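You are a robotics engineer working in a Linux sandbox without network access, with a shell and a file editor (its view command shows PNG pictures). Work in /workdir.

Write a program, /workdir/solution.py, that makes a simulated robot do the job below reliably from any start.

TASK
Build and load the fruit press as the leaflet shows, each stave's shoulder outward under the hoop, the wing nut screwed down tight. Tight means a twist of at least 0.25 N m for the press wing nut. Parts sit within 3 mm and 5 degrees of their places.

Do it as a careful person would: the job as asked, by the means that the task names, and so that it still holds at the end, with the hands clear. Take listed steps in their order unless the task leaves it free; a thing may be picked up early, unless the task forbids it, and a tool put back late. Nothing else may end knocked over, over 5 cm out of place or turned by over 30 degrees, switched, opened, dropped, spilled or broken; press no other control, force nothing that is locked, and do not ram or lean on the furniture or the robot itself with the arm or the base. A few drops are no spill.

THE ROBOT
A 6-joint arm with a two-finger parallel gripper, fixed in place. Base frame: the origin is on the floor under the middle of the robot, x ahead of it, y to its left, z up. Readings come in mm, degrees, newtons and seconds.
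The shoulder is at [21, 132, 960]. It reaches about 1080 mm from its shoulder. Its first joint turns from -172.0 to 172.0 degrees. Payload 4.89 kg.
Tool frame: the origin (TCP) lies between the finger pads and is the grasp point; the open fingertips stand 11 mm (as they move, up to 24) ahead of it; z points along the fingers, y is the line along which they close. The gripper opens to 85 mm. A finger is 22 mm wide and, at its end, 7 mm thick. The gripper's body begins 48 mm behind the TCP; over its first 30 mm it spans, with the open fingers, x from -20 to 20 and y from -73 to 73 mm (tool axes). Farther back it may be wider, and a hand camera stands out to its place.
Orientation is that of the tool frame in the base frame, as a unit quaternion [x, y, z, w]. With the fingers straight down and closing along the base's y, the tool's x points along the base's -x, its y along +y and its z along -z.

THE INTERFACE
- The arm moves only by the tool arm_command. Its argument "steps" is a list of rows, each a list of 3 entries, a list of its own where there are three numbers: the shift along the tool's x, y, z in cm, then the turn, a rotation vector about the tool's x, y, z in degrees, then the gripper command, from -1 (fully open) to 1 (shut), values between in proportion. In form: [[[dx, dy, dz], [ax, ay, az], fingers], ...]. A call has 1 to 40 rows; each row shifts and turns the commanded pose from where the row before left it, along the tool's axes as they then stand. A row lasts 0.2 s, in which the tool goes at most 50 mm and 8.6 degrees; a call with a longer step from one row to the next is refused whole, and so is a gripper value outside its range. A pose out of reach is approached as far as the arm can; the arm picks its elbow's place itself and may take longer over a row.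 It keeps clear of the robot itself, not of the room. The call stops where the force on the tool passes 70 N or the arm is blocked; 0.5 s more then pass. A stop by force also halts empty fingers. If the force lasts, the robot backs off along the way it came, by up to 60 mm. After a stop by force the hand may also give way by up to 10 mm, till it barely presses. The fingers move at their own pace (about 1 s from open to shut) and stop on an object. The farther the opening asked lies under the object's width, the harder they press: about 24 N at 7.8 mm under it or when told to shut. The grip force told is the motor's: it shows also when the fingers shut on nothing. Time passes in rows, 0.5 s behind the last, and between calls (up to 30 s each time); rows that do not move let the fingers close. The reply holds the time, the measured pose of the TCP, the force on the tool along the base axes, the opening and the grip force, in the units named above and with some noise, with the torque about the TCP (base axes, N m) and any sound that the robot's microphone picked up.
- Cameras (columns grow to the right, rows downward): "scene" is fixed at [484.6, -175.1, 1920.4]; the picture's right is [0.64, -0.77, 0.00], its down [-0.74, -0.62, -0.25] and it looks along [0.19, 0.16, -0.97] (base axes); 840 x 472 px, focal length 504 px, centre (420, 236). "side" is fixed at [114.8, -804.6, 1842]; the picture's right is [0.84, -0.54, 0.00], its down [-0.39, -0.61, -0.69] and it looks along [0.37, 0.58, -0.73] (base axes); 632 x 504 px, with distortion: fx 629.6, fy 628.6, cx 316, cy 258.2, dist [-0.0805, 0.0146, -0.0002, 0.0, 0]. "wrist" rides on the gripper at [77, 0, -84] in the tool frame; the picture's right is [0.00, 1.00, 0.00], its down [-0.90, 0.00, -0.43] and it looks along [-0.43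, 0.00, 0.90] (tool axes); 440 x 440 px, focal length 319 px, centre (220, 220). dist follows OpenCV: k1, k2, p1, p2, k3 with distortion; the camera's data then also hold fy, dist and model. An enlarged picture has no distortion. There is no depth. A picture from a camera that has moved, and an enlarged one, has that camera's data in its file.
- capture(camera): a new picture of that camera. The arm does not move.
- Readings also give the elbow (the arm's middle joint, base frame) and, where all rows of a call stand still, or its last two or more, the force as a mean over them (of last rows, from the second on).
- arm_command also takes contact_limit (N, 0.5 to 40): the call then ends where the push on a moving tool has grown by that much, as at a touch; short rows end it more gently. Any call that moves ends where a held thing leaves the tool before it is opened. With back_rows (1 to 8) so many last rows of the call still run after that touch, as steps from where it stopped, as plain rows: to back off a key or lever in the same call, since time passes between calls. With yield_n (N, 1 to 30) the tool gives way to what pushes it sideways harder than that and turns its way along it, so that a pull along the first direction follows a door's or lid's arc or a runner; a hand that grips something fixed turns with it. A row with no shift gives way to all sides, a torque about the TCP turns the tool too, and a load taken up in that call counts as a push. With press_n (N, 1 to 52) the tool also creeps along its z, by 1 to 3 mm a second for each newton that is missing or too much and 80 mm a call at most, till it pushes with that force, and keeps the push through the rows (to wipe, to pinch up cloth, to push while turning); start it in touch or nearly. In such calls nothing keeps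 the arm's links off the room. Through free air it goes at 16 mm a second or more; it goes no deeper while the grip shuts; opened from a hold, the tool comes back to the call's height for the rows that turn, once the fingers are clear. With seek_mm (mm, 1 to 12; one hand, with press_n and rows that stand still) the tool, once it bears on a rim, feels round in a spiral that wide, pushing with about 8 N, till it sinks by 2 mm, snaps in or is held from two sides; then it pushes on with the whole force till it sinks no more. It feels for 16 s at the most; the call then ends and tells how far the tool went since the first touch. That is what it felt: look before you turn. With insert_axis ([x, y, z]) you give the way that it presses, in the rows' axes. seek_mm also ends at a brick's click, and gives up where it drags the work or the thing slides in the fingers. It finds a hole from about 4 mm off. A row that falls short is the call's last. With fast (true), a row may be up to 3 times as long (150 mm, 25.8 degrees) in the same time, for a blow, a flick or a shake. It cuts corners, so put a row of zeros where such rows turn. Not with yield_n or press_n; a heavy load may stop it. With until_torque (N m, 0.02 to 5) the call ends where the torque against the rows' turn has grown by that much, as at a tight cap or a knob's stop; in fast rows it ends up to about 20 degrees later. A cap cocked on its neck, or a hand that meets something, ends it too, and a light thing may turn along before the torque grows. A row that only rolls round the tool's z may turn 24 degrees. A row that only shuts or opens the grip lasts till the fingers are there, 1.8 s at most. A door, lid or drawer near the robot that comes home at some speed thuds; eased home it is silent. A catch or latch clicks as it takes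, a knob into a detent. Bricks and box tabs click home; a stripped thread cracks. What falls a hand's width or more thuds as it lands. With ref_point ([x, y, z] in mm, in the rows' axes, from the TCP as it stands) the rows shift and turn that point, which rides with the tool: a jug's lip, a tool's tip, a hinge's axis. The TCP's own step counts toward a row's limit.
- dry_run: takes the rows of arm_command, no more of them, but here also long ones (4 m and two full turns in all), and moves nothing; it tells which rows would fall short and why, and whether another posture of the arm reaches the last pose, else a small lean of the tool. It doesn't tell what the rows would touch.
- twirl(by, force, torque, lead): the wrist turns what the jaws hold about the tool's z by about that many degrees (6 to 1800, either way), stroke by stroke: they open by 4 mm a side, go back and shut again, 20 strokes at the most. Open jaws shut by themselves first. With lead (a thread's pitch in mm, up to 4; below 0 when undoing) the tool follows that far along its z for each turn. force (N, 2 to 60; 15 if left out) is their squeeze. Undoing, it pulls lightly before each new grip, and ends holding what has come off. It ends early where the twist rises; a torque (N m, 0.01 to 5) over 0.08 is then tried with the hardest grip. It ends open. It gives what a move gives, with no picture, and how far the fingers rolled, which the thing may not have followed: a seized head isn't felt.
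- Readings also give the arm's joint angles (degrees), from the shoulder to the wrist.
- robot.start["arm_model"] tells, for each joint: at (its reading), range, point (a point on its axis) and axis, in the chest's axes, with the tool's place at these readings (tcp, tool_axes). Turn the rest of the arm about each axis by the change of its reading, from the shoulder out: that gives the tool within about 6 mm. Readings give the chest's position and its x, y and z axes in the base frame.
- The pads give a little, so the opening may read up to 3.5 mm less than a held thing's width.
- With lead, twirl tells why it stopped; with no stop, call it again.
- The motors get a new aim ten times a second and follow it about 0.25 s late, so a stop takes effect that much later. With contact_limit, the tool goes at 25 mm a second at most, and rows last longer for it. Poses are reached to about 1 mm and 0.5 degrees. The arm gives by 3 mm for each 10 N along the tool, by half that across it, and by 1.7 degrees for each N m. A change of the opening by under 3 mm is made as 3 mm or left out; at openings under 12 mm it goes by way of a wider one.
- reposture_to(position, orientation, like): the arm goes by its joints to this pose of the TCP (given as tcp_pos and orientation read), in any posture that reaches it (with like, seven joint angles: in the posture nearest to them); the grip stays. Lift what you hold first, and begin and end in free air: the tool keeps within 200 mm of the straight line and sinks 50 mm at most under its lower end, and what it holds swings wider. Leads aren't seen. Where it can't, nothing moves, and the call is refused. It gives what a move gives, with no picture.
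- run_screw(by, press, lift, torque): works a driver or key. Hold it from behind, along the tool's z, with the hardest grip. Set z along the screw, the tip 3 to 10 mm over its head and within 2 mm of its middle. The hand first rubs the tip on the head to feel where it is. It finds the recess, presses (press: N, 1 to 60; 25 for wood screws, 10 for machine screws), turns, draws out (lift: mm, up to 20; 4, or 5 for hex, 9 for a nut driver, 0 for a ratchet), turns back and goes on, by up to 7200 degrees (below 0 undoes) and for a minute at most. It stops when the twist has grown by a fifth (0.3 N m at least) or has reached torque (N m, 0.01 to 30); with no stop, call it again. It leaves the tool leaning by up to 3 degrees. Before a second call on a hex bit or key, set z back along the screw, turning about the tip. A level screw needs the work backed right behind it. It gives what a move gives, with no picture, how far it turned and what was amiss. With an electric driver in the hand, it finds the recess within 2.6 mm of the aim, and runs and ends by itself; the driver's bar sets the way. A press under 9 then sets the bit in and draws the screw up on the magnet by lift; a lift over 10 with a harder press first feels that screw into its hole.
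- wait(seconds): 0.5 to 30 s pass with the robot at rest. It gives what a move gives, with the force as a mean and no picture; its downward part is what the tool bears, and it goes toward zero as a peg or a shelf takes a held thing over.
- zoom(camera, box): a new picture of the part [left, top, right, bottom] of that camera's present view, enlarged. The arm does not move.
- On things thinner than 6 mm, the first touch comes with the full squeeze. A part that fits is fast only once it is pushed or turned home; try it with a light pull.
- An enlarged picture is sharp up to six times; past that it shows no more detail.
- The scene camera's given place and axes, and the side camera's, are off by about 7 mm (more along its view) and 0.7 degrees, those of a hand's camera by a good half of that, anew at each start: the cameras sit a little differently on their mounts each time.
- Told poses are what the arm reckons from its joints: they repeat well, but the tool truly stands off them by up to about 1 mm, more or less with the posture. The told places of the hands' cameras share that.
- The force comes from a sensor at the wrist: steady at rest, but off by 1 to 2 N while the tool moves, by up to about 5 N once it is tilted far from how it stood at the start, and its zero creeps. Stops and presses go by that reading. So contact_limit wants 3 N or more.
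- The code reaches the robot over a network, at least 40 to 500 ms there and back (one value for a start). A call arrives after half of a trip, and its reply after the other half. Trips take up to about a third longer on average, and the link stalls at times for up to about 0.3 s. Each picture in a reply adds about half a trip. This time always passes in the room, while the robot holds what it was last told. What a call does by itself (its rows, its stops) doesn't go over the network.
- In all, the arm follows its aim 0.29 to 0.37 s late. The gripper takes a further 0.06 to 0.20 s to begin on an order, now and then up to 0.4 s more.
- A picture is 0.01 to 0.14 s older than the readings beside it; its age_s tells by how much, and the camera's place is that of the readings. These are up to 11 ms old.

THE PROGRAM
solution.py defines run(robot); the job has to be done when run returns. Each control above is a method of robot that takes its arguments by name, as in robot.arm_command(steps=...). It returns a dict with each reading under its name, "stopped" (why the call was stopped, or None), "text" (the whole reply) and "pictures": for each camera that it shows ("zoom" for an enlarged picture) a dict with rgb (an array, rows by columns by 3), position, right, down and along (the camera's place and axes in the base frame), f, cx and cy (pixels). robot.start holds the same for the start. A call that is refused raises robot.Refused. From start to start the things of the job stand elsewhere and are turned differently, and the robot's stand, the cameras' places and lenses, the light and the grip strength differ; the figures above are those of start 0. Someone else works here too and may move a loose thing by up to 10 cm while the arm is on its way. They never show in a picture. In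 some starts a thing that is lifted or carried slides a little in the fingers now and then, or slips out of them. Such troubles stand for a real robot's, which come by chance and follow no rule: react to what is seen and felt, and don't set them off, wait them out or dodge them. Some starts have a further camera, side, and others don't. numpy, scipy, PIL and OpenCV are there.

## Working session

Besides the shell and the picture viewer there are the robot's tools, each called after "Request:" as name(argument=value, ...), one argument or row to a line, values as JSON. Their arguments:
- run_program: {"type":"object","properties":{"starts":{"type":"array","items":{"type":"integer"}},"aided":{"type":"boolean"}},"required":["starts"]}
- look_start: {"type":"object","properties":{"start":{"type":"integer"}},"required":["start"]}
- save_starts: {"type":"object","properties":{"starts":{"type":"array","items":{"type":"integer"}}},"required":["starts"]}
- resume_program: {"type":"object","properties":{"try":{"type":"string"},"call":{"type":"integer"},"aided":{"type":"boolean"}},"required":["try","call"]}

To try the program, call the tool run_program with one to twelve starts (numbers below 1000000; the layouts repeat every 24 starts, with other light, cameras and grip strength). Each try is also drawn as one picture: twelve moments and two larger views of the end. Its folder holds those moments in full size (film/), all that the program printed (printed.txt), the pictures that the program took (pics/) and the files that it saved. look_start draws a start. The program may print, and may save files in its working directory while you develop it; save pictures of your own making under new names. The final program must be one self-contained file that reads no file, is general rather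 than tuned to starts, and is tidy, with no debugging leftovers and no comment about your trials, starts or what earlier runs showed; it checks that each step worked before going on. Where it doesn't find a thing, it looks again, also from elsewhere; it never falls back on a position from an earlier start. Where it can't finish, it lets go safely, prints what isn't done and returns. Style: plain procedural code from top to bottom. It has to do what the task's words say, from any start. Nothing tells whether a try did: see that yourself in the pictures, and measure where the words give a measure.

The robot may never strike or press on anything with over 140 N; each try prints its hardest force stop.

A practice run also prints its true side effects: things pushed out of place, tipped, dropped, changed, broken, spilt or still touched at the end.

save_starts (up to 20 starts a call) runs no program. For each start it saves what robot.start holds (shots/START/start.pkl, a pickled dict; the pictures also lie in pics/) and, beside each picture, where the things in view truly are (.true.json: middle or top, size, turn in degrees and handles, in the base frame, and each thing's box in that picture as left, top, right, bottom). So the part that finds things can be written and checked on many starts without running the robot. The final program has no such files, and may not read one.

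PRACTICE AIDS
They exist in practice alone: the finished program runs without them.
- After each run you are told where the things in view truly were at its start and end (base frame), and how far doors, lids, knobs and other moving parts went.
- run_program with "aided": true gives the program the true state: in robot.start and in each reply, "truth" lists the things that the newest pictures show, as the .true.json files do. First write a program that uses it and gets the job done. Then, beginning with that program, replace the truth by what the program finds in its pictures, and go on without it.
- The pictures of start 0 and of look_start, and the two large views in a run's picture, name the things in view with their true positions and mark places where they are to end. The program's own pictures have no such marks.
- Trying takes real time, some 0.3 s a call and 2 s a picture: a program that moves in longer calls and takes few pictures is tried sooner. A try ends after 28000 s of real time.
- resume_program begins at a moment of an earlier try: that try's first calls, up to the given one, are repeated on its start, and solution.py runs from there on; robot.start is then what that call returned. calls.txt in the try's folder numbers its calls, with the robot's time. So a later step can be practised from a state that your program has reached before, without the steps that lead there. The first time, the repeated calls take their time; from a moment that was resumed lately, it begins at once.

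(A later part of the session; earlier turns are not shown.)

```bash
cd /workdir; cat src/d_cam.py src/e_fit.py src/h_look.py
```

```text
# ---------------------------------------------------------------- pictures

def take_view(job, target=None, radius=None):
    """A wrist picture; with a target, one that is enlarged to show that radius round it."""
    if target is None:
        picture = job["robot"].capture(camera="wrist")["pictures"]["wrist"]
    else:
        seen = CAMERA_AXES @ (apply(inverse(job["tool"]), target) - CAMERA_PLACE)
        half = int(np.clip(radius * CAMERA_FOCAL / seen[2], 40, CAMERA_SIZE / 2 - 10))
        middle = np.clip(CAMERA_SIZE / 2 + CAMERA_FOCAL * seen[:2] / seen[2], half, CAMERA_SIZE - half)
        box = [int(value) + side * half for side in (-1, 1) for value in middle]
        picture = job["robot"].zoom(camera="wrist", box=box)["pictures"]["zoom"]
    axes = np.transpose([picture["right"], picture["down"], picture["along"]])
    view = {"told": job["frame"] @ pose_from(Rotation.from_matrix(axes), picture["position"]),
            "f": picture["f"], "centre": np.array([picture["cx"], picture["cy"]]) - 0.5,
            "rgb": picture["rgb"], "tool": job["tool"], "width": job["width"]}
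    return prepare_view(job, view)


def log_colours(rgb):
    red, green, blue = np.log(cv2.GaussianBlur(rgb.astype(np.float32), (0, 0), 0.8) + 3).transpose(2, 0, 1)
    return np.dstack([red - green, blue - green, green])


def prepare_view(job, view):
    """Adds the true camera, the part of the picture that the hand leaves clear, and the colours."""
    view["camera"] = nudged(view["told"], job["mount"])
    boxes = [box_corners(box) for box in hand_boxes(view["width"])[:8]]
    for box in boxes:
        box[:, 1] = np.copysign(np.maximum(abs(box[:, 1]), view["width"] / 2), box[:, 1].sum())
    boxes = [apply(view["tool"], box) for box in boxes]
    view["clear"] = 1 - cv2.dilate(hull_mask(view, boxes), np.ones((9, 9))).astype(np.float32)
    tints = log_colours(view["rgb"])
    view["brightness"] = tints[..., 2] + 0.6 * tints[..., 0]
    tints[..., :2] -= job["cast"]
    table = tints[..., 2][(norm(tints[..., :2]) < 0.03) & (view["clear"] > 0) & (tints[..., 2] > 4)]
    tints[..., 2] -= np.percentile(table, 55) if len(table) > 4000 else 5.0
    tints[..., :2] += np.maximum(tints[..., :1] - 0.6, 0) * np.float32([-1, 0.2])
    a, b, level = tints.transpose(2, 0, 1)
    costs = {}
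    for name, samples in COLOURS.items():
        cost = np.min([(a - red) ** 2 + (b - blue) ** 2 + 0.16 * (level - level.clip(low, high)) ** 2
                       for red, blue, low, high in samples], axis=0)
        costs[name] = cv2.morphologyEx(cost, cv2.MORPH_CLOSE, np.ones((5, 5))) if name in ("pale", "brown") else cost
    least = np.min(list(costs.values()), axis=0)
    odds = {name: np.exp((least - cost) / 0.005) for name, cost in costs.items()}
    view["colours"] = {name: value / sum(odds.values()) for name, value in odds.items()}
    view["tints"], view["likeness"] = tints * np.float32([1, 1, 0.25]), {}
    return view


def hull_mask(view, pieces):
    mask = np.zeros(view["rgb"].shape[:2], np.uint8)
    for piece in pieces:
        hull = cv2.convexHull(project(view, piece).clip(-9000, 9000).astype(np.float32))
        cv2.fillConvexPoly(mask, np.round(hull * 16).astype(np.int32), 1, shift=4)
    return mask


def project(view, points):
    seen = (points - view["camera"][:3, 3]) @ view["camera"][:3, :3]
    return view["centre"] + view["f"] * seen[..., :2] / np.maximum(seen[..., 2:], 1.0)


def in_sight(view, points):
    return sample(view["clear"], project(view, points)) > 0.9


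def sample(image, pixels):
    """The image's values at a list or a table of pixel places."""
    if not len(pixels):
        return np.zeros(pixels.shape[:-1] + image.shape[2:])
    values = cv2.remap(image, pixels.reshape(len(pixels), -1, 2).astype(np.float32), None, cv2.INTER_LINEAR)
    return values.reshape(pixels.shape[:-1] + image.shape[2:])


# ---------------------------------------------------------------- fitting shapes to pictures

def middle_of(thing):
    return apply(thing["pose"], SHAPES[thing["kind"]]["middle"])


def points_of(thing):
    return apply(thing["pose"], SHAPES[thing["kind"]]["surface"])


def pieces_of(thing):
    return [apply(thing["pose"], piece) for piece in SHAPES[thing["kind"]]["pieces"]]


def stands(thing):
    return thing["pose"][2, 2] > 0.99


def score_of(thing):
    return thing["score"]


def scale_at(view, place):
    """Pixels for each mm at a place."""
    return view["f"] / max(30.0, (place - view["camera"][:3, 3]) @ view["camera"][:3, 2])


def outline(thing, view):
    """Points along a thing's silhouette, and the outward direction in the picture at each."""
    pieces, points, normals = pieces_of(thing), [], []
    for piece in pieces:
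        pixels = project(view, piece)
        order = cv2.convexHull(pixels.astype(np.float32), returnPoints=False)[:, 0]
        onward = np.append(order[1:], order[0])
        sides = pixels[onward] - pixels[order]
        lengths = norm(sides)
        ends = np.cumsum(lengths)
        marks = np.arange(2.0, ends[-1], max(3.0, ends[-1] / 120))
        index = np.searchsorted(ends, marks)
        share = ((ends[index] - marks) / lengths[index])[:, None]
        points.append(share * piece[order[index]] + (1 - share) * piece[onward[index]])
        normals.append(sides[index, ::-1] * (1, -1) / lengths[index, None])
    points, normals = np.vstack(points), np.vstack(normals)
    outer = sample(hull_mask(view, pieces), project(view, points) + 2.5 * normals) == 0
    return points[outer], normals[outer]


def kindred(colour, view):
    """How well each pixel suits a colour, or one that it may take on in strong light or in shade."""
    return sum(view["colours"][other] for other in (WOODS if colour in WOODS else [colour]))


def likeness(name, view):
    """An image of the tints, and of how well each pixel suits a kind of thing."""
    colour = SHAPES[name]["colour"]
    if colour not in view["likeness"]:
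        suits = cv2.dilate(2 * kindred(colour, view) + view["colours"][colour], np.ones((3, 3)))
        view["likeness"][colour] = np.dstack([view["tints"], suits])
    return view["likeness"][colour]


def silhouette_edges(thing, view):
    return *outline(thing, view), likeness(thing["kind"], view)


def top_edges(thing, view):
    """The base's top faces, which are told from what lies round them by their brightness."""
    points, ways = apply(thing["pose"], BASE_EDGES[0]), BASE_EDGES[1] @ thing["pose"][:3, :3].T
    pixels = project(view, points)
    normals = (project(view, points + np.cross(UP, ways)) - pixels)[:, ::-1] * (-1, 1)
    normals *= np.sign(np.sum((project(view, points + ways) - pixels) * normals, axis=1))[:, None]
    return points, normals / norm(normals)[:, None], view["brightness"]


def find_edges(view, points, normals, image, reach, step):
    """Where the image falls most along each normal, and by how much."""
    offsets = np.arange(-reach - step, reach + step + 0.1, 0.5)
    lines = project(view, points)[:, None] + normals[:, None] * offsets[:, None]
    profile = np.cumsum(sample(image, lines), axis=1)
    span = int(2 * step)
    inner = (profile[:, span:-span] - profile[:, :-2 * span]) / span
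    outer = (profile[:, 2 * span:] - profile[:, span:-span]) / span
    falls = inner - outer if image.ndim == 2 else inner[..., 3] * norm((inner - outer)[..., :3])
    offsets = offsets[span:-span] + 0.25
    best = np.argmax(falls * (1 - 0.3 * (offsets / reach) ** 2), axis=1)
    found = project(view, points) + normals * offsets[best][:, None]
    clear = np.minimum(*(sample(view["clear"], found + side * step * normals) for side in (-1, 1))) > 0.9
    return found, np.where(clear & (best > 0) & (best < len(offsets) - 1), falls[np.arange(len(best)), best], 0)


def fit(thing, views, spread, reaches, edges=silhouette_edges, mount=None, about=None):
    """Moves a thing's pose till its edges lie on those in the pictures.

    spread tells how far it may move along and round the axes of about; reaches, how far off edges are
    sought in each round. With mount, the camera's error is fitted too, and returned.
    """
    about = pose(middle_of(thing)) if about is None else about
    start = inverse(about) @ thing["pose"]
    spread = np.r_[spread, MOUNT_SPREAD if mount is not None else []]
    change = np.r_[np.zeros(6), mount if mount is not None else []]
    for reach in reaches:
        found = []
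        for view in views:
            points, normals, image = edges(thing, view)
            scale = scale_at(view, middle_of(thing))
            pixels, falls = find_edges(view, points, normals, image, max(1.5, reach * scale), max(2.0, scale))
            keep = falls > 0.15
            found.append((view, points[keep], normals[keep] / scale, pixels[keep], np.minimum(falls[keep], 0.5)))
        weight = np.concatenate([entry[-1] for entry in found])
        back = inverse(thing["pose"])

        def gaps(values):
            shift = nudged(about, values[:6]) @ start @ back
            for view in views if mount is not None else []:
                view["camera"] = nudged(view["told"], values[6:])
            return np.concatenate([np.sum((project(view, apply(shift, points)) - pixels) * normals, axis=1)
                                   for view, points, normals, pixels, _ in found])

        slopes = np.array([gaps(change + 0.01 * unit) for unit in np.eye(len(change))])
        now = gaps(change)
        slopes, step = (slopes - now) / 0.01, np.zeros(len(change))
        for _ in range(5):
            trust = weight / (1 + ((now + step @ slopes) / (0.25 * reach + 0.15)) ** 2) / (0.2 * reach) ** 2
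            step = -np.linalg.solve((slopes * trust) @ slopes.T + np.diag(spread ** -2.0),
                                    (slopes * trust) @ now + change / spread ** 2)
        change += step
        gaps(change)
        thing["pose"] = nudged(about, change[:6]) @ start
    return change[6:]


# ---------------------------------------------------------------- looking round

def find_base(job, height, yaw):
    """Finds the red base with the hand at a height and a yaw, and the table's colour round the base."""
    move(job, column(job, job["aim"], [height - job["aim"][2, 3]]))
    job["mount"], views = np.zeros(6), []
    for row in ([(590, 170), (620, 0), (590, -170)], [(480, -420), (450, 0), (480, 420)]):
        for x, y in row:
            move(job, swing_path(job["arm"], job["aim"], tool_pose((x, y, height), yaw)))
            views.append(take_view(job))
        low = np.array([400, -600, height - 650])
        volume = evidence(views, [view["colours"]["red"] for view in views], low, low + (700, 1200, 400), 10.0) ** 2
        radii = norm(np.stack(np.mgrid[-12:13, -12:13], axis=-1)) * 10
        disc = np.where(radii < 92, 1.0, -0.5 * (radii < 120)) / np.sum(radii < 92)
        response = cv2.filter2D(np.ascontiguousarray(volume), -1, disc)
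        if response.max() > 0.4:
            break
    else:
        return None
    top = low + 10 * np.array(np.unravel_index(response.argmax(), response.shape))
    ring = top + [radius * direction(angle) for radius in range(130, 260, 8) for angle in range(0, 360, 3)] - 45 * UP
    tints = np.vstack([sample(log_colours(view["rgb"]), project(view, ring))[in_sight(view, ring), :2]
                       for view in views])
    job["cast"] = np.median(tints, axis=0)
    for radius in (0.1, 0.05, 0.03):
        job["cast"] = np.median(tints[norm(tints - job["cast"]) < radius], axis=0)
    cover([], [prepare_view(job, view) for view in views])
    guesses = [pose(top - 45 * UP, yaw) for yaw in range(0, 360, 30)]
    return best_fit("base", guesses, views, (30, 30, 30, 0.01, 0.01, 20), (20, 14, 9, 6, 4))


def red_limbs(frame, views):
    """How red the views are where the base would have its feet and its spout in a pose."""
    points = SHAPES["base"]["surface"]
    points = apply(frame, points[norm(points[:, :2]) > 100])
    return np.mean(np.concatenate([sample(view["colours"]["red"], project(view, points))[in_sight(view, points)]
                                   for view in views]))


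def fit_base(job, base, views):
    """Fits the base's pose and the error of the camera's mount. Gives the share of its edges that fit."""
    spread, fits = (20, 20, 20, 0.01, 0.01, 5), []
    rough = fit(base, views, spread, (12, 8, 6, 4, 3), mount=job["mount"])
    for yaw in range(0, 180, 6):
        turned = dict(base, pose=base["pose"] @ pose(yaw=yaw))
        for view in views:
            view["camera"] = nudged(view["told"], rough)
        mount = fit(turned, views, spread, (3, 2, 2, 1.5, 1, 1, 0.7, 0.7), top_edges, rough)
        match = np.mean([find_edges(view, *top_edges(turned, view), 2, 2)[1] > 0.15 for view in views])
        fits.append((match, turned["pose"], mount))
    match, frame, job["mount"] = max(fits, key=lambda one: one[0])
    base["pose"] = max(frame, frame @ pose(yaw=180), key=lambda one: red_limbs(one, views))
    return match


def note_press(job, base):
    job["table"], job["press"] = base["pose"][2, 3], base["pose"] @ pose(FLOOR_OVER_TABLE * UP)
    job["things"] = [base, {"kind": "spindle", "pose": job["press"]}]


def calibrate(job, base):
    """Measures the base from all sides and squares the working frame with it. False where its edges don't fit."""
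    note_press(job, base)
    top, views = apply(base["pose"], 55 * UP), []
    for side, distance, slant, aside in ((100, 300, 25, 0), (0, 360, 25, 120), (0, 380, 6, 0), (0, 290, 25, 0),
                                         (0, 310, 48, 0), (0, 360, 25, -120), (-80, 300, 25, 0), (-155, 300, 25, 0)):
        look_from(job, top + (0, aside, 0), side, distance, slant)
        views.append(take_view(job, top, 115))
    match = fit_base(job, base, views)
    skew = wrapped(heading(base["pose"][:3, 0]), 90)
    base["pose"] = turn_frame(job, skew if match > 0.7 and abs(skew) < 35 else 0) @ base["pose"]
    note_press(job, base)
    return match > 0.7


def find_press(job):
    """Finds the base where the scene camera looks and measures it; if need be with a second look."""
    scene, height = job["robot"].start["pictures"]["scene"], job["tool"][2, 3]
    eye, along = np.array(scene["position"]), np.array(scene["along"])
    turn_frame(job, heading(eye + along * (height - 400 - eye[2]) / along[2]))
    for yaw in (0, 25):
        base = find_base(job, height, yaw)
        if base and calibrate(job, base):
            return True
    return False


def survey(job, side=0.0):
    """Looks over the whole table from a side, and notes what is on it."""
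    middle, views = np.r_[job["press"][:2, 3], job["table"]], []
    for x, turn, row in ((-70, 20, range(-520, 601, 220)), (170, -20, range(580, -521, -220))):
        for y in row:
            look_from(job, middle + (x, y, 0), side + turn, 440)
            views.append(take_view(job))
    low, high = middle + (-330, -750, 0), middle + (460, 800, 190)
    if "edges" not in job:
        map_table(job, views, low, high)
    look_again(job, views, low + 2 * UP, high, 8)


def inspect(job, place, sides=(-50, 50), distance=280, slant=CAMERA_TILT):
    """Looks at a place from near by."""
    target, views = np.r_[place[:2], max(place[2], job["table"] + 25)], []
    for side in sides:
        look_from(job, target, side, distance, slant)
        views.append(take_view(job))
    low = np.r_[place[:2] - 170, job["table"] + 2]
    look_again(job, views, low, low + (340, 340, 190), 3)
    return views


def study(job, thing):
    """Looks at a thing before it is taken, and from more sides if it has tumbled. False where it isn't there."""
    if stands(thing):
        inspect(job, middle_of(thing))
    if is_known(job, thing) and not stands(thing):
        inspect(job, middle_of(thing), (-125, -45, 45, 125), 240, 38)
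    return is_known(job, thing)
```

```bash
cd /workdir; cat src/f_find.py; cat dev/tail.py dev/rs.py dev/t16.py; cat lg lf
```

```text
# ---------------------------------------------------------------- finding things

def evidence(views, images, low, high, cell):
    """For each cell of a box, the mean of the images over the views that show it."""
    count = np.ceil((np.array(high) - low) / cell).astype(int) + 1
    total = np.zeros((count[2], count[0], count[1], 2), np.float32)
    for view, image in zip(views, images):
        lens = np.array([[view["f"], 0, view["centre"][0]], [0, view["f"], view["centre"][1]], [0, 0, 1]])
        lens = lens @ inverse(view["camera"])[:3]
        both = np.dstack([image * view["clear"], view["clear"]])
        for k, layer in enumerate(total):
            warp = lens @ [[0, cell, low[0]], [cell, 0, low[1]], [0, 0, low[2] + k * cell], [0, 0, 1]]
            layer += cv2.warpPerspective(both, warp, layer.shape[1::-1], flags=cv2.WARP_INVERSE_MAP + cv2.INTER_LINEAR)
    return (total[..., 0] / np.maximum(total[..., 1], 1.7)).transpose(1, 2, 0)


def cover(things, views, anew=True):
    """Marks in each view how far off the known things are, and which colours they account for."""
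    for view in views:
        if anew:
            view["depth"] = np.full(view["clear"].shape, 9000, np.float32)
            view["known"] = {name: np.zeros(view["clear"].shape, np.uint8) for name in COLOURS}
        for thing in things:
            kind = SHAPES[thing["kind"]]
            mask = cv2.dilate(hull_mask(view, pieces_of(thing)), np.ones((5, 5)))
            for name in ACCOUNTS_FOR.get(kind["colour"], [kind["colour"]]):
                view["known"][name] |= mask
            if thing["kind"] not in ("leaflet", "rack"):
                distance = norm(middle_of(thing) - view["camera"][:3, 3])
                view["depth"][(mask > 0) & (view["depth"] > distance)] = distance


def judge(thing, views):
    """How much of a thing's outline and surface the pictures bear out, and how much of it they show."""
    kind = SHAPES[thing["kind"]]
    hits, fills, sights = [], [], 0.0
    for view in views:
        nearer = view["depth"] < norm(middle_of(thing) - view["camera"][:3, 3]) - 10
        free = view["clear"] * ~nearer
        points, normals, image = silhouette_edges(thing, view)
        scale = scale_at(view, middle_of(thing))
        pixels = project(view, points)
        shown = sample(free, pixels) > 0.9
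        found, falls = find_edges(view, points, normals, image, 2.5 * max(1.0, scale), max(2.0, scale))
        hits.append((np.minimum(falls / 0.2, 1) / (1 + (norm(found - pixels) / max(1.1, 0.9 * scale)) ** 4))[shown])
        pixels = project(view, apply(thing["pose"], kind["inner"]))
        suits = (view["colours"][kind["colour"]] + kindred(kind["colour"], view)) / 2
        fills.append(sample(suits, pixels)[sample(free, pixels) > 0.9])
        sights += shown.mean() if len(shown) else 0.0
    match, fill = (sum(map(np.sum, part)) / (sum(map(len, part)) + 1) for part in (hits, fills))
    thing.update(score=match * min(1.0, fill / 0.7), fill=fill, sights=sights)
    return thing["score"]


def guess_pose(job, name, volume, low, seed, attitudes):
    """A random search round a seed for the pose that best fills the volume: on the table in an attitude, or any."""
    kind, chance = SHAPES[name], job["chance"]
    inner, shell = len(kind["inner"]), len(kind["shell"])
    probes = (np.vstack([kind["inner"], kind["shell"]]) - kind["middle"]).astype(np.float32)
    weights = np.repeat([1 / inner, -0.7 / shell], [inner, shell])
    count, axes = (1500 * len(attitudes), UP) if attitudes else (8000, np.ones(3))
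    if attitudes:
        angles = np.c_[chance.uniform(0, 360, count), chance.choice(attitudes, count)]
        turns = Rotation.from_euler("ZYX", angles, degrees=True)
    else:
        turns = Rotation.random(count, chance)
    places = seed - turns.apply(chance.choice(kind["inner"], count) - kind["middle"])
    lever = 12 if name == "stave" and attitudes == UPRIGHT else kind["radius"]
    for jitter in (6.0, 4.0, 3.0, 2.0, 1.0, 0.0):
        matrices = turns.as_matrix().astype(np.float32)
        floor = job["table"] - (matrices[:, 2] @ (kind["corners"] - kind["middle"]).T).min(1)
        places[:, 2] = floor if attitudes else np.maximum(places[:, 2], floor - 3)
        cells = np.round(((matrices @ probes.T).transpose(0, 2, 1) + (places - low)[:, None]) / CELL).astype(int)
        merits = volume[tuple(cells.clip(0, np.array(volume.shape) - 1).transpose(2, 0, 1))] @ weights
        order = np.argsort(-merits)
        result = pose_from(turns[order[0]], places[order[0]])
        keep = np.repeat(order[:count // 60], 20)
        places = places[keep] + chance.normal(0, jitter, (len(keep), 3))
        turns = Rotation.from_rotvec(chance.normal(0, jitter / lever, (len(keep), 3)) * axes) * turns[keep]
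    return result @ pose(-kind["middle"])


def best_fit(name, guesses, views, spread, reaches):
    """Fits each guess of a thing's pose to the pictures and gives the best outcome."""
    tries = [{"kind": name, "pose": guess} for guess in guesses]
    for thing in tries:
        fit(thing, views, spread, reaches)
        judge(thing, views)
    return max(tries, key=score_of)


def let_down(job, name, frame):
    """A thing's pose, raised or lowered till it touches the table."""
    foot = frame[2, 3] if frame[2, 2] > 0.99 else apply(frame, SHAPES[name]["corners"])[:, 2].min()
    return shifted(frame, (job["table"] - foot) * UP)


def laid_flat(job, name, frame):
    """The nearest pose in which a thing rests on the table with one of its axes upright."""
    kind, axis = SHAPES[name], np.abs(frame[2, :3]).argmax()
    level = pose_from(Rotation.align_vectors([UP], [frame[:3, axis] * np.sign(frame[2, axis])])[0]) @ frame
    return let_down(job, name, shifted(level, apply(frame, kind["middle"]) - apply(level, kind["middle"])))


def lies_flat(job, thing, slack):
    """Whether a thing rests on the table, to within some mm and degrees."""
    flat = laid_flat(job, thing["kind"], thing["pose"])
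    height = middle_of(thing)[2] - apply(flat, SHAPES[thing["kind"]]["middle"])[2]
    return abs(height) < slack and norm(turn_between(flat, thing["pose"])) < 2 * slack


def settle(job, name, guess, views, resting):
    """The best fit of a rough pose, or of one that it could be mistaken for; if resting, on the table only."""
    kind, thing = SHAPES[name], {"kind": name, "pose": guess, "score": 0.0}
    reaches = (12, 8, 5, 3, 2) if name == "rack" else (7, 5, 3, 2, 1.5)

    def variants(frame, step):
        yaws = {"stave": range(0, 360, step), "hoop": range(-20, 21, 10)}.get(name, [0])
        rolls = (0, 180) if name == "stave" and frame[2, 2] < 0.9 else (0,)
        return [frame @ pose(kind["middle"], yaw, 0, roll) @ pose(-kind["middle"]) for yaw in yaws for roll in rolls]

    if not resting:
        thing = best_fit(name, variants(guess, 90), views, TUMBLED, (10, 7) + reaches)
    if lies_flat(job, thing, 12):
        flat = laid_flat(job, name, thing["pose"])
        guesses = variants(flat, 45) if flat[2, 2] > 0.9 else [laid_flat(job, name, one) for one in variants(flat, 90)]
        flat = best_fit(name, guesses, views, STANDING, reaches)
        if name in HALF_MOONS and flat["pose"][2, 2] > 0.9 and flat["score"] < 0.75 < flat["fill"] + 0.15:
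            guesses = [flat["pose"] @ pose(yaw=yaw) for yaw in range(0, 360, 45)]
            flat = best_fit(name, guesses, views, STANDING, (10,) + reaches)
        thing = flat if flat["score"] > thing["score"] - 0.07 else thing
    thing["pose"] = max((thing["pose"] @ twin for twin in kind["twins"]), key=lambda frame: frame[2, 2])
    return thing


def showing(views, place, most=4):
    """The views that show a place best."""
    def merit(view):
        pixel = project(view, place)
        return sample(view["clear"], pixel[None])[0] * scale_at(view, place) * (1 - norm(pixel - 220) / 500)
    return sorted((view for view in views if merit(view) > 0), key=merit, reverse=True)[:most]


def short_of(job, names):
    """Those of the kinds of which not all are known."""
    return [name for name in names if sum(thing["kind"] == name for thing in job["things"]) < SHAPES[name]["count"]]


def unknown_volume(views, colour, low, high):
    """Where the views show a colour; what known things account for counts less."""
    return evidence(views, [view["colours"][colour] * (1 - np.float32(0.6) * view["known"][colour])
                            for view in views], low, high, CELL)


def seeds_of(job, views, name, low, high):
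    """The places in a box that most look like a piece of an unknown thing of a kind, best first."""
    volume = unknown_volume(views, SHAPES[name]["colour"], low, high)
    merit = ndimage.uniform_filter(volume, 3)
    if name != "rack":
        merit -= 0.7 * np.maximum(ndimage.uniform_filter(volume, (25, 25, 1)) - 0.4, 0)
    best = merit.max(2)
    cells = np.argwhere((best == ndimage.maximum_filter(best, 7)) & (best > 0.55))
    cells = cells[np.argsort(-best[tuple(cells.T)])]
    seeds = low + CELL * np.c_[cells, merit.argmax(2)[tuple(cells.T)]]
    return seeds[on_table(job, seeds) & (norm(seeds[:, :2] - job["arm"]["axis"][:2]) < FARTHEST)]


def search(job, views, names, seeds, upright, patience):
    """Adds things of these kinds, all of one colour, that the views show at the seeds."""
    colour, tried = SHAPES[names[0]]["colour"], []
    for seed in seeds:
        if len(tried) == patience or not (short_of(job, names) or upright and not tried and names[0] in CROWD):
            return
        near = showing(views, seed, 5)
        fresh = sum(sample(view["colours"][colour] * (1 - view["known"][colour]), project(view, seed[None]))[0]
                    for view in near)
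        if fresh < max(0.8, 0.4 * len(near)) or any(norm(seed - place) < 30 for place in tried):
            continue
        span = 2 * SHAPES[names[0]]["radius"] + 10
        low = np.r_[seed[:2] - span, job["table"] + 2]
        volume = unknown_volume(near, colour, low, np.r_[seed[:2] + span, seed[2] + 100])
        tries = [(name, attitudes) for name in (names if upright else short_of(job, names))
                 for attitudes in ([UPRIGHT] if upright else [[one] for one in LYING.get(name, UPRIGHT)] + [None])]
        thing = max((settle(job, name, guess_pose(job, name, volume, low, seed, attitudes), near, upright)
                     for name, attitudes in tries), key=score_of)
        if thing["score"] > (0.5 if upright else 0.6) and thing["sights"] > 1.1 and could_lie_so(job, thing):
            job["things"].append(thing)
            cover([thing], views, anew=False)
        else:
            tried.append(seed)


def could_lie_so(job, thing):
    """Whether a thing has its room to itself and something to rest on."""
    kind, points = SHAPES[thing["kind"]], points_of(thing)
    for other in job["things"]:
        inner = apply(inverse(other["pose"]) @ thing["pose"], kind["inner"])
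        if np.mean(outside(SHAPES[other["kind"]]["planes"], inner) < 0) > 0.3:
            return False
    others = apply(inverse(thing["pose"]), around(obstacles(job), middle_of(thing), kind["radius"] + 10))
    return points[:, 2].min() < job["table"] + 10 or len(others) > 0 and outside(kind["planes"], others).min() < 8


def on_table(job, points, margin=15.0):
    return (points[..., :2] @ job["edges"][:, :2].T + job["edges"][:, 2]).max(-1) < -margin


def patches(views, images, low, high, cell=5.0):
    """The patches at the height of low in which the images are bright, as lists of places, largest first."""
    bright = evidence(views, images, low, (*high[:2], low[2]), cell)[..., 0] > 0.5
    labels, count = ndimage.label(ndimage.binary_opening(bright, iterations=2))
    return sorted((np.argwhere(labels == k + 1) * cell + low[:2] for k in range(count)), key=len, reverse=True)


def map_table(job, views, low, high):
    """Finds the table's edges, and the leaflet by the long edge that it stands on."""
    bare = [np.float32((norm(view["tints"][..., :2]) < 0.035) & (view["tints"][..., 2] > -0.2)) for view in views]
    job["bare"] = np.vstack([patch for patch in patches(views, bare, low, high) if len(patch) > 100])
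    job["edges"] = ConvexHull(job["bare"]).equations
    cover(job["things"], views)
    paper = patches(views, [view["colours"]["white"] for view in views], low, high)
    paper = [patch[on_table(job, patch, 0)] for patch in paper]
    paper = np.vstack([np.zeros((0, 2))] + [patch for patch in paper if len(patch) > 200])
    if len(paper):
        corners = cv2.approxPolyDP(cv2.convexHull(paper.astype(np.float32)), 12, True)[:, 0]
        sides = corners - np.roll(corners, -1, axis=0)
        front = np.argmax(sides[:, 1])
        place = (*(corners[front] - sides[front] / 2), job["table"])
        leaflet = {"pose": pose(place, heading(sides[front]) - 90)}
        along = [pose((0, offset, 0)) for offset in range(-160, 161, 40)]
        for steps in (along, [pose((x, 0, 0), yaw) for x in (-40, -20, 0) for yaw in (-9, 0, 9)], along):
            guesses = [leaflet["pose"] @ step for step in steps]
            leaflet = best_fit("leaflet", guesses, views, (20, 30, 1, 0.5, 0.5, 10), (25, 15, 10, 6, 4))
        job["things"].append(leaflet)


def find_things(job, views, low, high, patience):
    """Looks in a box for what is not known yet: first for things that stand, then for any that have tumbled."""
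    cover(job["things"], views)
    for upright in (True, False):
        for names in (["rack"], ["pulp bundle", "board"], ["stave"], ["block"], ["wing nut"], ["hoop"]):
            if short_of(job, names) and (upright or names[0] != "rack") or upright and names[0] in CROWD:
                search(job, views, names, seeds_of(job, views, names[0], low, high), upright, patience)


def refresh(job, thing, views):
    """Fits a known thing anew, and forgets it where the views don't bear it out."""
    name, flat = thing["kind"], lies_flat(job, thing, 1.5)
    guess = laid_flat(job, name, thing["pose"]) if flat else thing["pose"]
    spread = STANDING if flat else STACKED if guess[2, 2] > 0.998 else TUMBLED
    found = best_fit(name, [guess], views, spread, (4, 2, 1.5, 1))
    if found["sights"] < 1.2:
        return
    if found["score"] < 0.85 or spread == TUMBLED or flat and not (thing.get("sure") and guess[2, 2] > 0.9):
        found = max(found, settle(job, name, guess, views, flat), key=score_of)
    if found["score"] < 0.8:
        free = best_fit(name, [found["pose"]], views, TUMBLED, (7, 5, 3, 2, 1.5))
        found = free if free["score"] > found["score"] + 0.1 else found
    thing.update(found, sure=found["score"] > 0.75)
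    if found["score"] < (0.4 if name == "hoop" else 0.5):
        forget(job, thing)


def look_again(job, views, low, high, patience):
    """Brings what is known of the loose things in a box up to date."""
    cover(job["things"], views)
    for thing in [thing for thing in job["things"] if is_loose(thing)]:
        place = middle_of(thing)
        if np.all((place > low) & (place < high)) and (near := showing(views, place)):
            refresh(job, thing, near)
    find_things(job, views, low, high, patience)


def is_loose(thing):
    return thing["kind"] not in FIXTURES and "place" not in thing


def is_known(job, thing):
    return any(thing is other for other in job["things"])


def forget(job, thing):
    job["things"] = [other for other in job["things"] if other is not thing]


# ======================= development wrapper =======================
import pickle as _pk, time as _time, copy as _copy
np.set_printoptions(suppress=True, precision=1, linewidth=200); import warnings; warnings.simplefilter("ignore", UserWarning)
_P = {'depth': 0}
class _Proxy:
    def __init__(s, robot): s._r = robot; s.start = robot.start; s.Refused = robot.Refused; s.n = 0; s.t = 0; s.truth = robot.start.get('truth'); s.log = open('calls.log', 'w')
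    def __getattr__(s, name):
        def call(**kw):
            r = getattr(s._r, name)(**kw); s.n += 1; s.t = r.get('time_s') or s.t
            if 'truth' in r: s.truth = r['truth']
            known = ('text','truth','pictures','stopped','chest axes','chest position','elbow','joint angles','orientation','time_s','tcp_pos','ft_force','wrist_torque','grip_width','finger_force',"joints allow a turn about the tool's z of",'taken')
            a = {k: (len(v) if k == 'steps' else v) for k, v in kw.items()}
            st = (r.get('stopped') or '').replace('the force on the tool changed by as much as was asked', 'TOUCH').replace("; the commanded pose now lies on the row's line, as far along as the tool got", '')
            ex = {k: v for k, v in r.items() if k not in known and k != 'mean force' and 'times; it has' not in k and not k.startswith('stopped in')} or ''
            s.log.write('#%d %s %s t%s p%s F%s T%s w%s/%s %s %s\n' % (s.n, name[:4], a, r.get('time_s'), r.get('tcp_pos'), r.get('ft_force'), r.get('wrist_torque'), r.get('grip_width'), r.get('finger_force'), st, ex)); s.log.flush()
            if ex or (st and 'TOUCH' not in st and 'torque grew' not in st): _log('!!', st, ex, r.get('tcp_pos'), 'w', r.get('grip_width'))
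            return r
        return call
def _log(*a):
    if 'p' in _P: _P['f'].write('#%d t%d ' % (_P['p'].n, _P['p'].t) + ' '.join(str(x) for x in a) + '\n'); _P['f'].flush()
def _e(T): return '%s%s' % (T[:3, 3], Rotation.from_matrix(T[:3, :3]).as_euler('ZYX', degrees=True))
def _t(t): return t and '%s %s s%.2f f%.2f v%.1f' % (t['kind'], _e(t['pose']), t.get('score', -1), t.get('fill', -1), t.get('sights', -1))
def _state(job): return _copy.deepcopy({k: v for k, v in job.items() if k != 'robot'})
def _wrap(name, after):
    f = globals().get(name)
    if not f: return
    def g(job, *a, **k):
        before = _copy.deepcopy(job['held']) if isinstance(job, dict) and 'held' in job else None
        n = len(job.get('things', [])); t0 = _time.process_time()
        r = f(job, *a, **k); _P['dt'] = _time.process_time() - t0; after(job, r, before, *a); return r
    globals()[name] = g
def _view(job, v, b, *a):
    p = _P['p']; v['n'] = p.n
    _pk.dump({**{k: v[k] for k in ('told','camera','f','rgb','tool','width','centre','n')}, 'truth': p.truth, 'job': {k: x for k, x in _state(job).items() if k != 'bare' or 'bare' not in _P}}, open('v%04d.pkl' % p.n, 'wb'))
    if 'bare' in job: _P['bare'] = 1
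_wrap('take_view', _view)
_wrap('calibrate', lambda job, r, b, base: _log('calibrate', r, _t(base), job['mount'], 'frame', round(heading(job['frame'][:3, 0]), 1)))
_wrap('survey', lambda job, r, b, *a: _log('survey %.0fs' % _P['dt'], 'short', short_of(job, SHAPES), ' '.join('%s%d' % (t['kind'][:2], 100 * t.get('score', 0)) for t in job['things'] if 'place' not in t)))
_wrap('inspect', lambda job, r, b, place, *a: _log('inspect %.0fs' % _P['dt'], place[:2].round(), [v['n'] for v in r], ' '.join('%s%d' % (t['kind'][:2], 100 * t.get('score', 0)) for t in sorted(job['things'], key=lambda t: norm(middle_of(t) - place)) if is_loose(t) and norm(middle_of(t) - place) < 170), 'short', short_of(job, SHAPES)))
def _plan(p): return 'grip %s w%.0f o%.0f c%.1f -> %s' % (_e(p['grip']), p['width'], p['opening'], p['total'], p['goal'].get('place', (0, _e(p['goal']['pose'])))[1])
_wrap('take', lambda job, r, b, t, p: _log('TAKE', r, _t(t), _plan(p), 'w', job['width']))
def _held(job, r, b, *a):
    d = b['grip'] @ inverse(job['held']['grip']); k = SHAPES[b['kind']]
    tr = [dict(t, centre=apply(job['frame'], t['centre'])) for t in _P['p'].truth or []]
    tr = [t for t in tr if norm(t['centre'] - apply(held_pose(job), k['middle'])) < 20]
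    big = norm(d[:3, 3]) > 2 or norm(turn_between(np.eye(4), d)) > 2 
    _log('  held', b['kind'][:2], _e(d), 'w', job['width'], 'err', *(tr and (apply(inverse(held_pose(job)), tr[0]['centre']) - k['middle'], tr[0]['tilt'], round(np.degrees(np.arccos(min(1, held_pose(job)[2, 2]))))) or ()), 'SLID' if big else '')
_wrap('measure_held', _held)
_wrap('lower', lambda job, r, b, goal, *a: _log('  lower', r, job['held'] and (inverse(goal) @ held_pose(job))[:3, 3]))
_wrap('carry', lambda job, r, b, *a: _log('  carry', r, '%.1fs' % _P['dt'], job['tool'][:3, 3].round()))
_wrap('make_way', lambda job, r, b, *a: _log('make_way %.0fs' % _P['dt'], _t(r[0]), bool(r[1])))
_wrap('work_on', lambda job, r, b, step, t: step not in steps_to_do(job) and (_log('STEP', step, True), _pk.dump(_state(job), open('state_%04d.pkl' % _P['p'].n, 'wb'))))
_bf = best_fit
def best_fit(*a):
    r = _bf(*a); _P['fits'] = (_P.get('fits', []) + [r])[-2:]; return r
def _chk(job, r, b, t, v):
    f = max([x for x in _P['fits'] if x['kind'] == t['kind']], key=score_of); _P['fits'] = []
    _log('  CHECK', 'place' in t, _t(dict(f, pose=inverse(t['goal']) @ f['pose'])))
_pv = press_views
def press_views(*a):
    _P['fits'] = []; return _pv(*a)
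_wrap('in_place', _chk)
_wrap('tighten', lambda job, r, b: _log('  tighten', r, job['tool'][2, 3].round(1), job['twist']))
_wrap('stroke', lambda job, r, b: _P['f'].write('[%.1f %.2f]' % (job['tool'][2, 3], job['twist'])))
for _n in ('start_nut', 'screw_down', 'look_for_fallen', 'check_press', 'put_aside', 'drag', 'let_tip'):
    _wrap(_n, lambda job, r, b, *a, _n=_n: _log(' ', _n, r if not isinstance(r, dict) else _t(r), *[_t(x) for x in a if isinstance(x, dict) and 'kind' in x and 'pose' in x]))
_run = run
def run(robot):
    _P['f'] = open('log.txt', 'w'); _P['p'] = _Proxy(robot)
    try: (globals().get('_test') or _run)(_P['p'])
    finally: _log('END cpu %.0f' % _time.process_time())
def _resume(robot, run, n):
    import glob
    d = glob.glob('/workdir/runs/%s*' % run)[0]
    job = _pk.load(open(d + '/v%04d.pkl' % n, 'rb'))['job']; job['robot'] = robot
    for f in sorted(glob.glob(d + '/v*.pkl')):
        if 'bare' in job: break
        job.update({k: v for k, v in _pk.load(open(f, 'rb'))['job'].items() if k == 'bare'})
    job.setdefault('tight', False); job['arm'].setdefault('front', -heading(job.get('frame', np.eye(4))[0, :3])); job.setdefault('frame', np.eye(4))
    return job
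# righting plans from logged states
from load import *
exec(source()); G=globals(); import pickle as _pk; exec(open('rs.py').read())
for a in sys.argv[1:]:
    run,n=a.split(':'); job=_resume(None,run,int(n))
    for t in job['things']:
        if is_loose(t) and not stands(t) and t['kind']!='stave':
            t0=time.time(); p=plan_righting(job,t)
            print(a,t['kind'],middle_of(t),t['pose'][2,:3],'%.1fs'%(time.time()-t0))
            print('   best',sorted([(round(tipping_attitude(SHAPES[t['kind']],g)[0],1),tuple(g['grip'][:2,3].round().tolist()),round(heading(g['grip'][:3,2]))) for g in grips_for(job,t)],reverse=True)[:24:4])
            if p: T=p['goal']['pose']@p['grip']; print('   grip',p['grip'][:3,3],p['grip'][:3,2],'lean %.0f'%lean_of(p['tool']),'goal',T[:3,3],T[:3,2],'tilt %.0f'%np.degrees(np.arccos(abs(p['goal']['pose'][2,2]))),'total %.1f'%p['total'],'finger',round(lowest_finger(T,min(85,p['width']+22))-job['table']),'merit %.1f'%tipping_attitude(SHAPES[t['kind']],p)[0],'down',-p['goal']['pose'][2,:3])
            else:
                p=plan_aside(job,t); print('   aside',p and (apply(p['goal']['pose'],SHAPES[t['kind']]['middle']),p['goal']['pose'][:3,2]))
#!/bin/bash
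# compact log view: lg RUN [grep pattern]
sed -e 's/  */ /g' -e 's/\[ /[/g' -e 's/ \]/]/g' -e 's/short \[\]//' -e 's/ f-*[01]\.[0-9]* v-*[0-9.]*//g' -e 's/array//g' -e 's/ t[0-9]* / /' /workdir/runs/$1*/log.txt | grep -E "${2:-.}" | cut -c1-${3:-190}
#!/bin/bash
# troubles only
for r in "$@"; do echo "== $r"; /workdir/lg $r 'CHECK False|TAKE F|make|STEP.*False|!!|fallen|aside|drag|SLID|nut False|tighten|surv|lower F|carry F' 170 | sed -e 's/^\[.*\]#/#/' -e 's/; the commanded pose.*measured one//' -e 's/ grip \[.*//' -e 's/ ba[0-9]* sp0//'; done
```

Request:
resume_program(
  try="037_start53",
  call=151,
  aided=true,
)

```text
start 53: the program ran to its end; ended at 798 s after 189 calls; force stops 0; side effects: none; picture: runs/039_start53/film.png
truly, at the start (base frame, mm): oak stave middle [799.0, -69.0, 792.0], turned -88.0 degrees; oak stave middle [607.0, -4.0, 798.0], turned -149.0 degrees; oak stave middle [779.0, -16.0, 792.0], turned 80.0 degrees; oak stave middle [626.0, 252.0, 792.0], turned 0.0 degrees; oak stave middle [473.0, 127.0, 792.0], turned 109.0 degrees; oak stave middle [587.0, 108.0, 792.0], turned -142.0 degrees; oak stave middle [748.0, 392.0, 792.0], turned -55.0 degrees; oak stave middle [617.0, 193.0, 792.0], turned -116.0 degrees; oak stave middle [657.0, 411.0, 792.0], turned 64.0 degrees; oak stave middle [638.0, 66.0, 792.0], turned 138.0 degrees; pulp bundle middle [512.0, -12.0, 771.0], turned 156.0 degrees; half-moon board middle [860.0, 322.0, 747.0], turned 139.0 degrees; pulp bundle middle [509.0, 251.0, 771.0], turned 111.0 degrees; half-moon board middle [522.0, 404.0, 747.0], turned -16.0 degrees; press block middle [684.0, -281.0, 751.0], turned 7.0 degrees; press block middle [778.0, -187.0, 751.0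], turned -171.0 degrees
truly, at the end (base frame, mm): oak stave middle [799.0, -69.0, 792.0], turned -88.0 degrees; oak stave middle [607.0, -4.0, 798.0], turned -149.0 degrees; oak stave middle [779.0, -16.0, 792.0], turned 80.0 degrees; oak stave middle [626.0, 252.0, 792.0], turned 0.0 degrees; oak stave middle [457.0, 52.0, 747.0], turned 75.0 degrees; oak stave middle [587.0, 108.0, 792.0], turned -142.0 degrees; oak stave middle [748.0, 392.0, 792.0], turned -55.0 degrees; oak stave middle [617.0, 193.0, 792.0], turned -116.0 degrees; oak stave middle [657.0, 411.0, 792.0], turned 64.0 degrees; oak stave middle [638.0, 66.0, 792.0], turned 138.0 degrees; pulp bundle middle [661.0, -70.0, 813.0], turned 89.0 degrees; half-moon board middle [860.0, 322.0, 747.0], turned 139.0 degrees; pulp bundle middle [699.0, 501.0, 760.0], turned -38.0 degrees; half-moon board middle [522.0, 404.0, 747.0], turned -16.0 degrees; press block middle [684.0, -281.0, 751.0], turned 7.0 degrees; press block middle [778.0, -187.0, 751.0], turned -171.0 degrees
```

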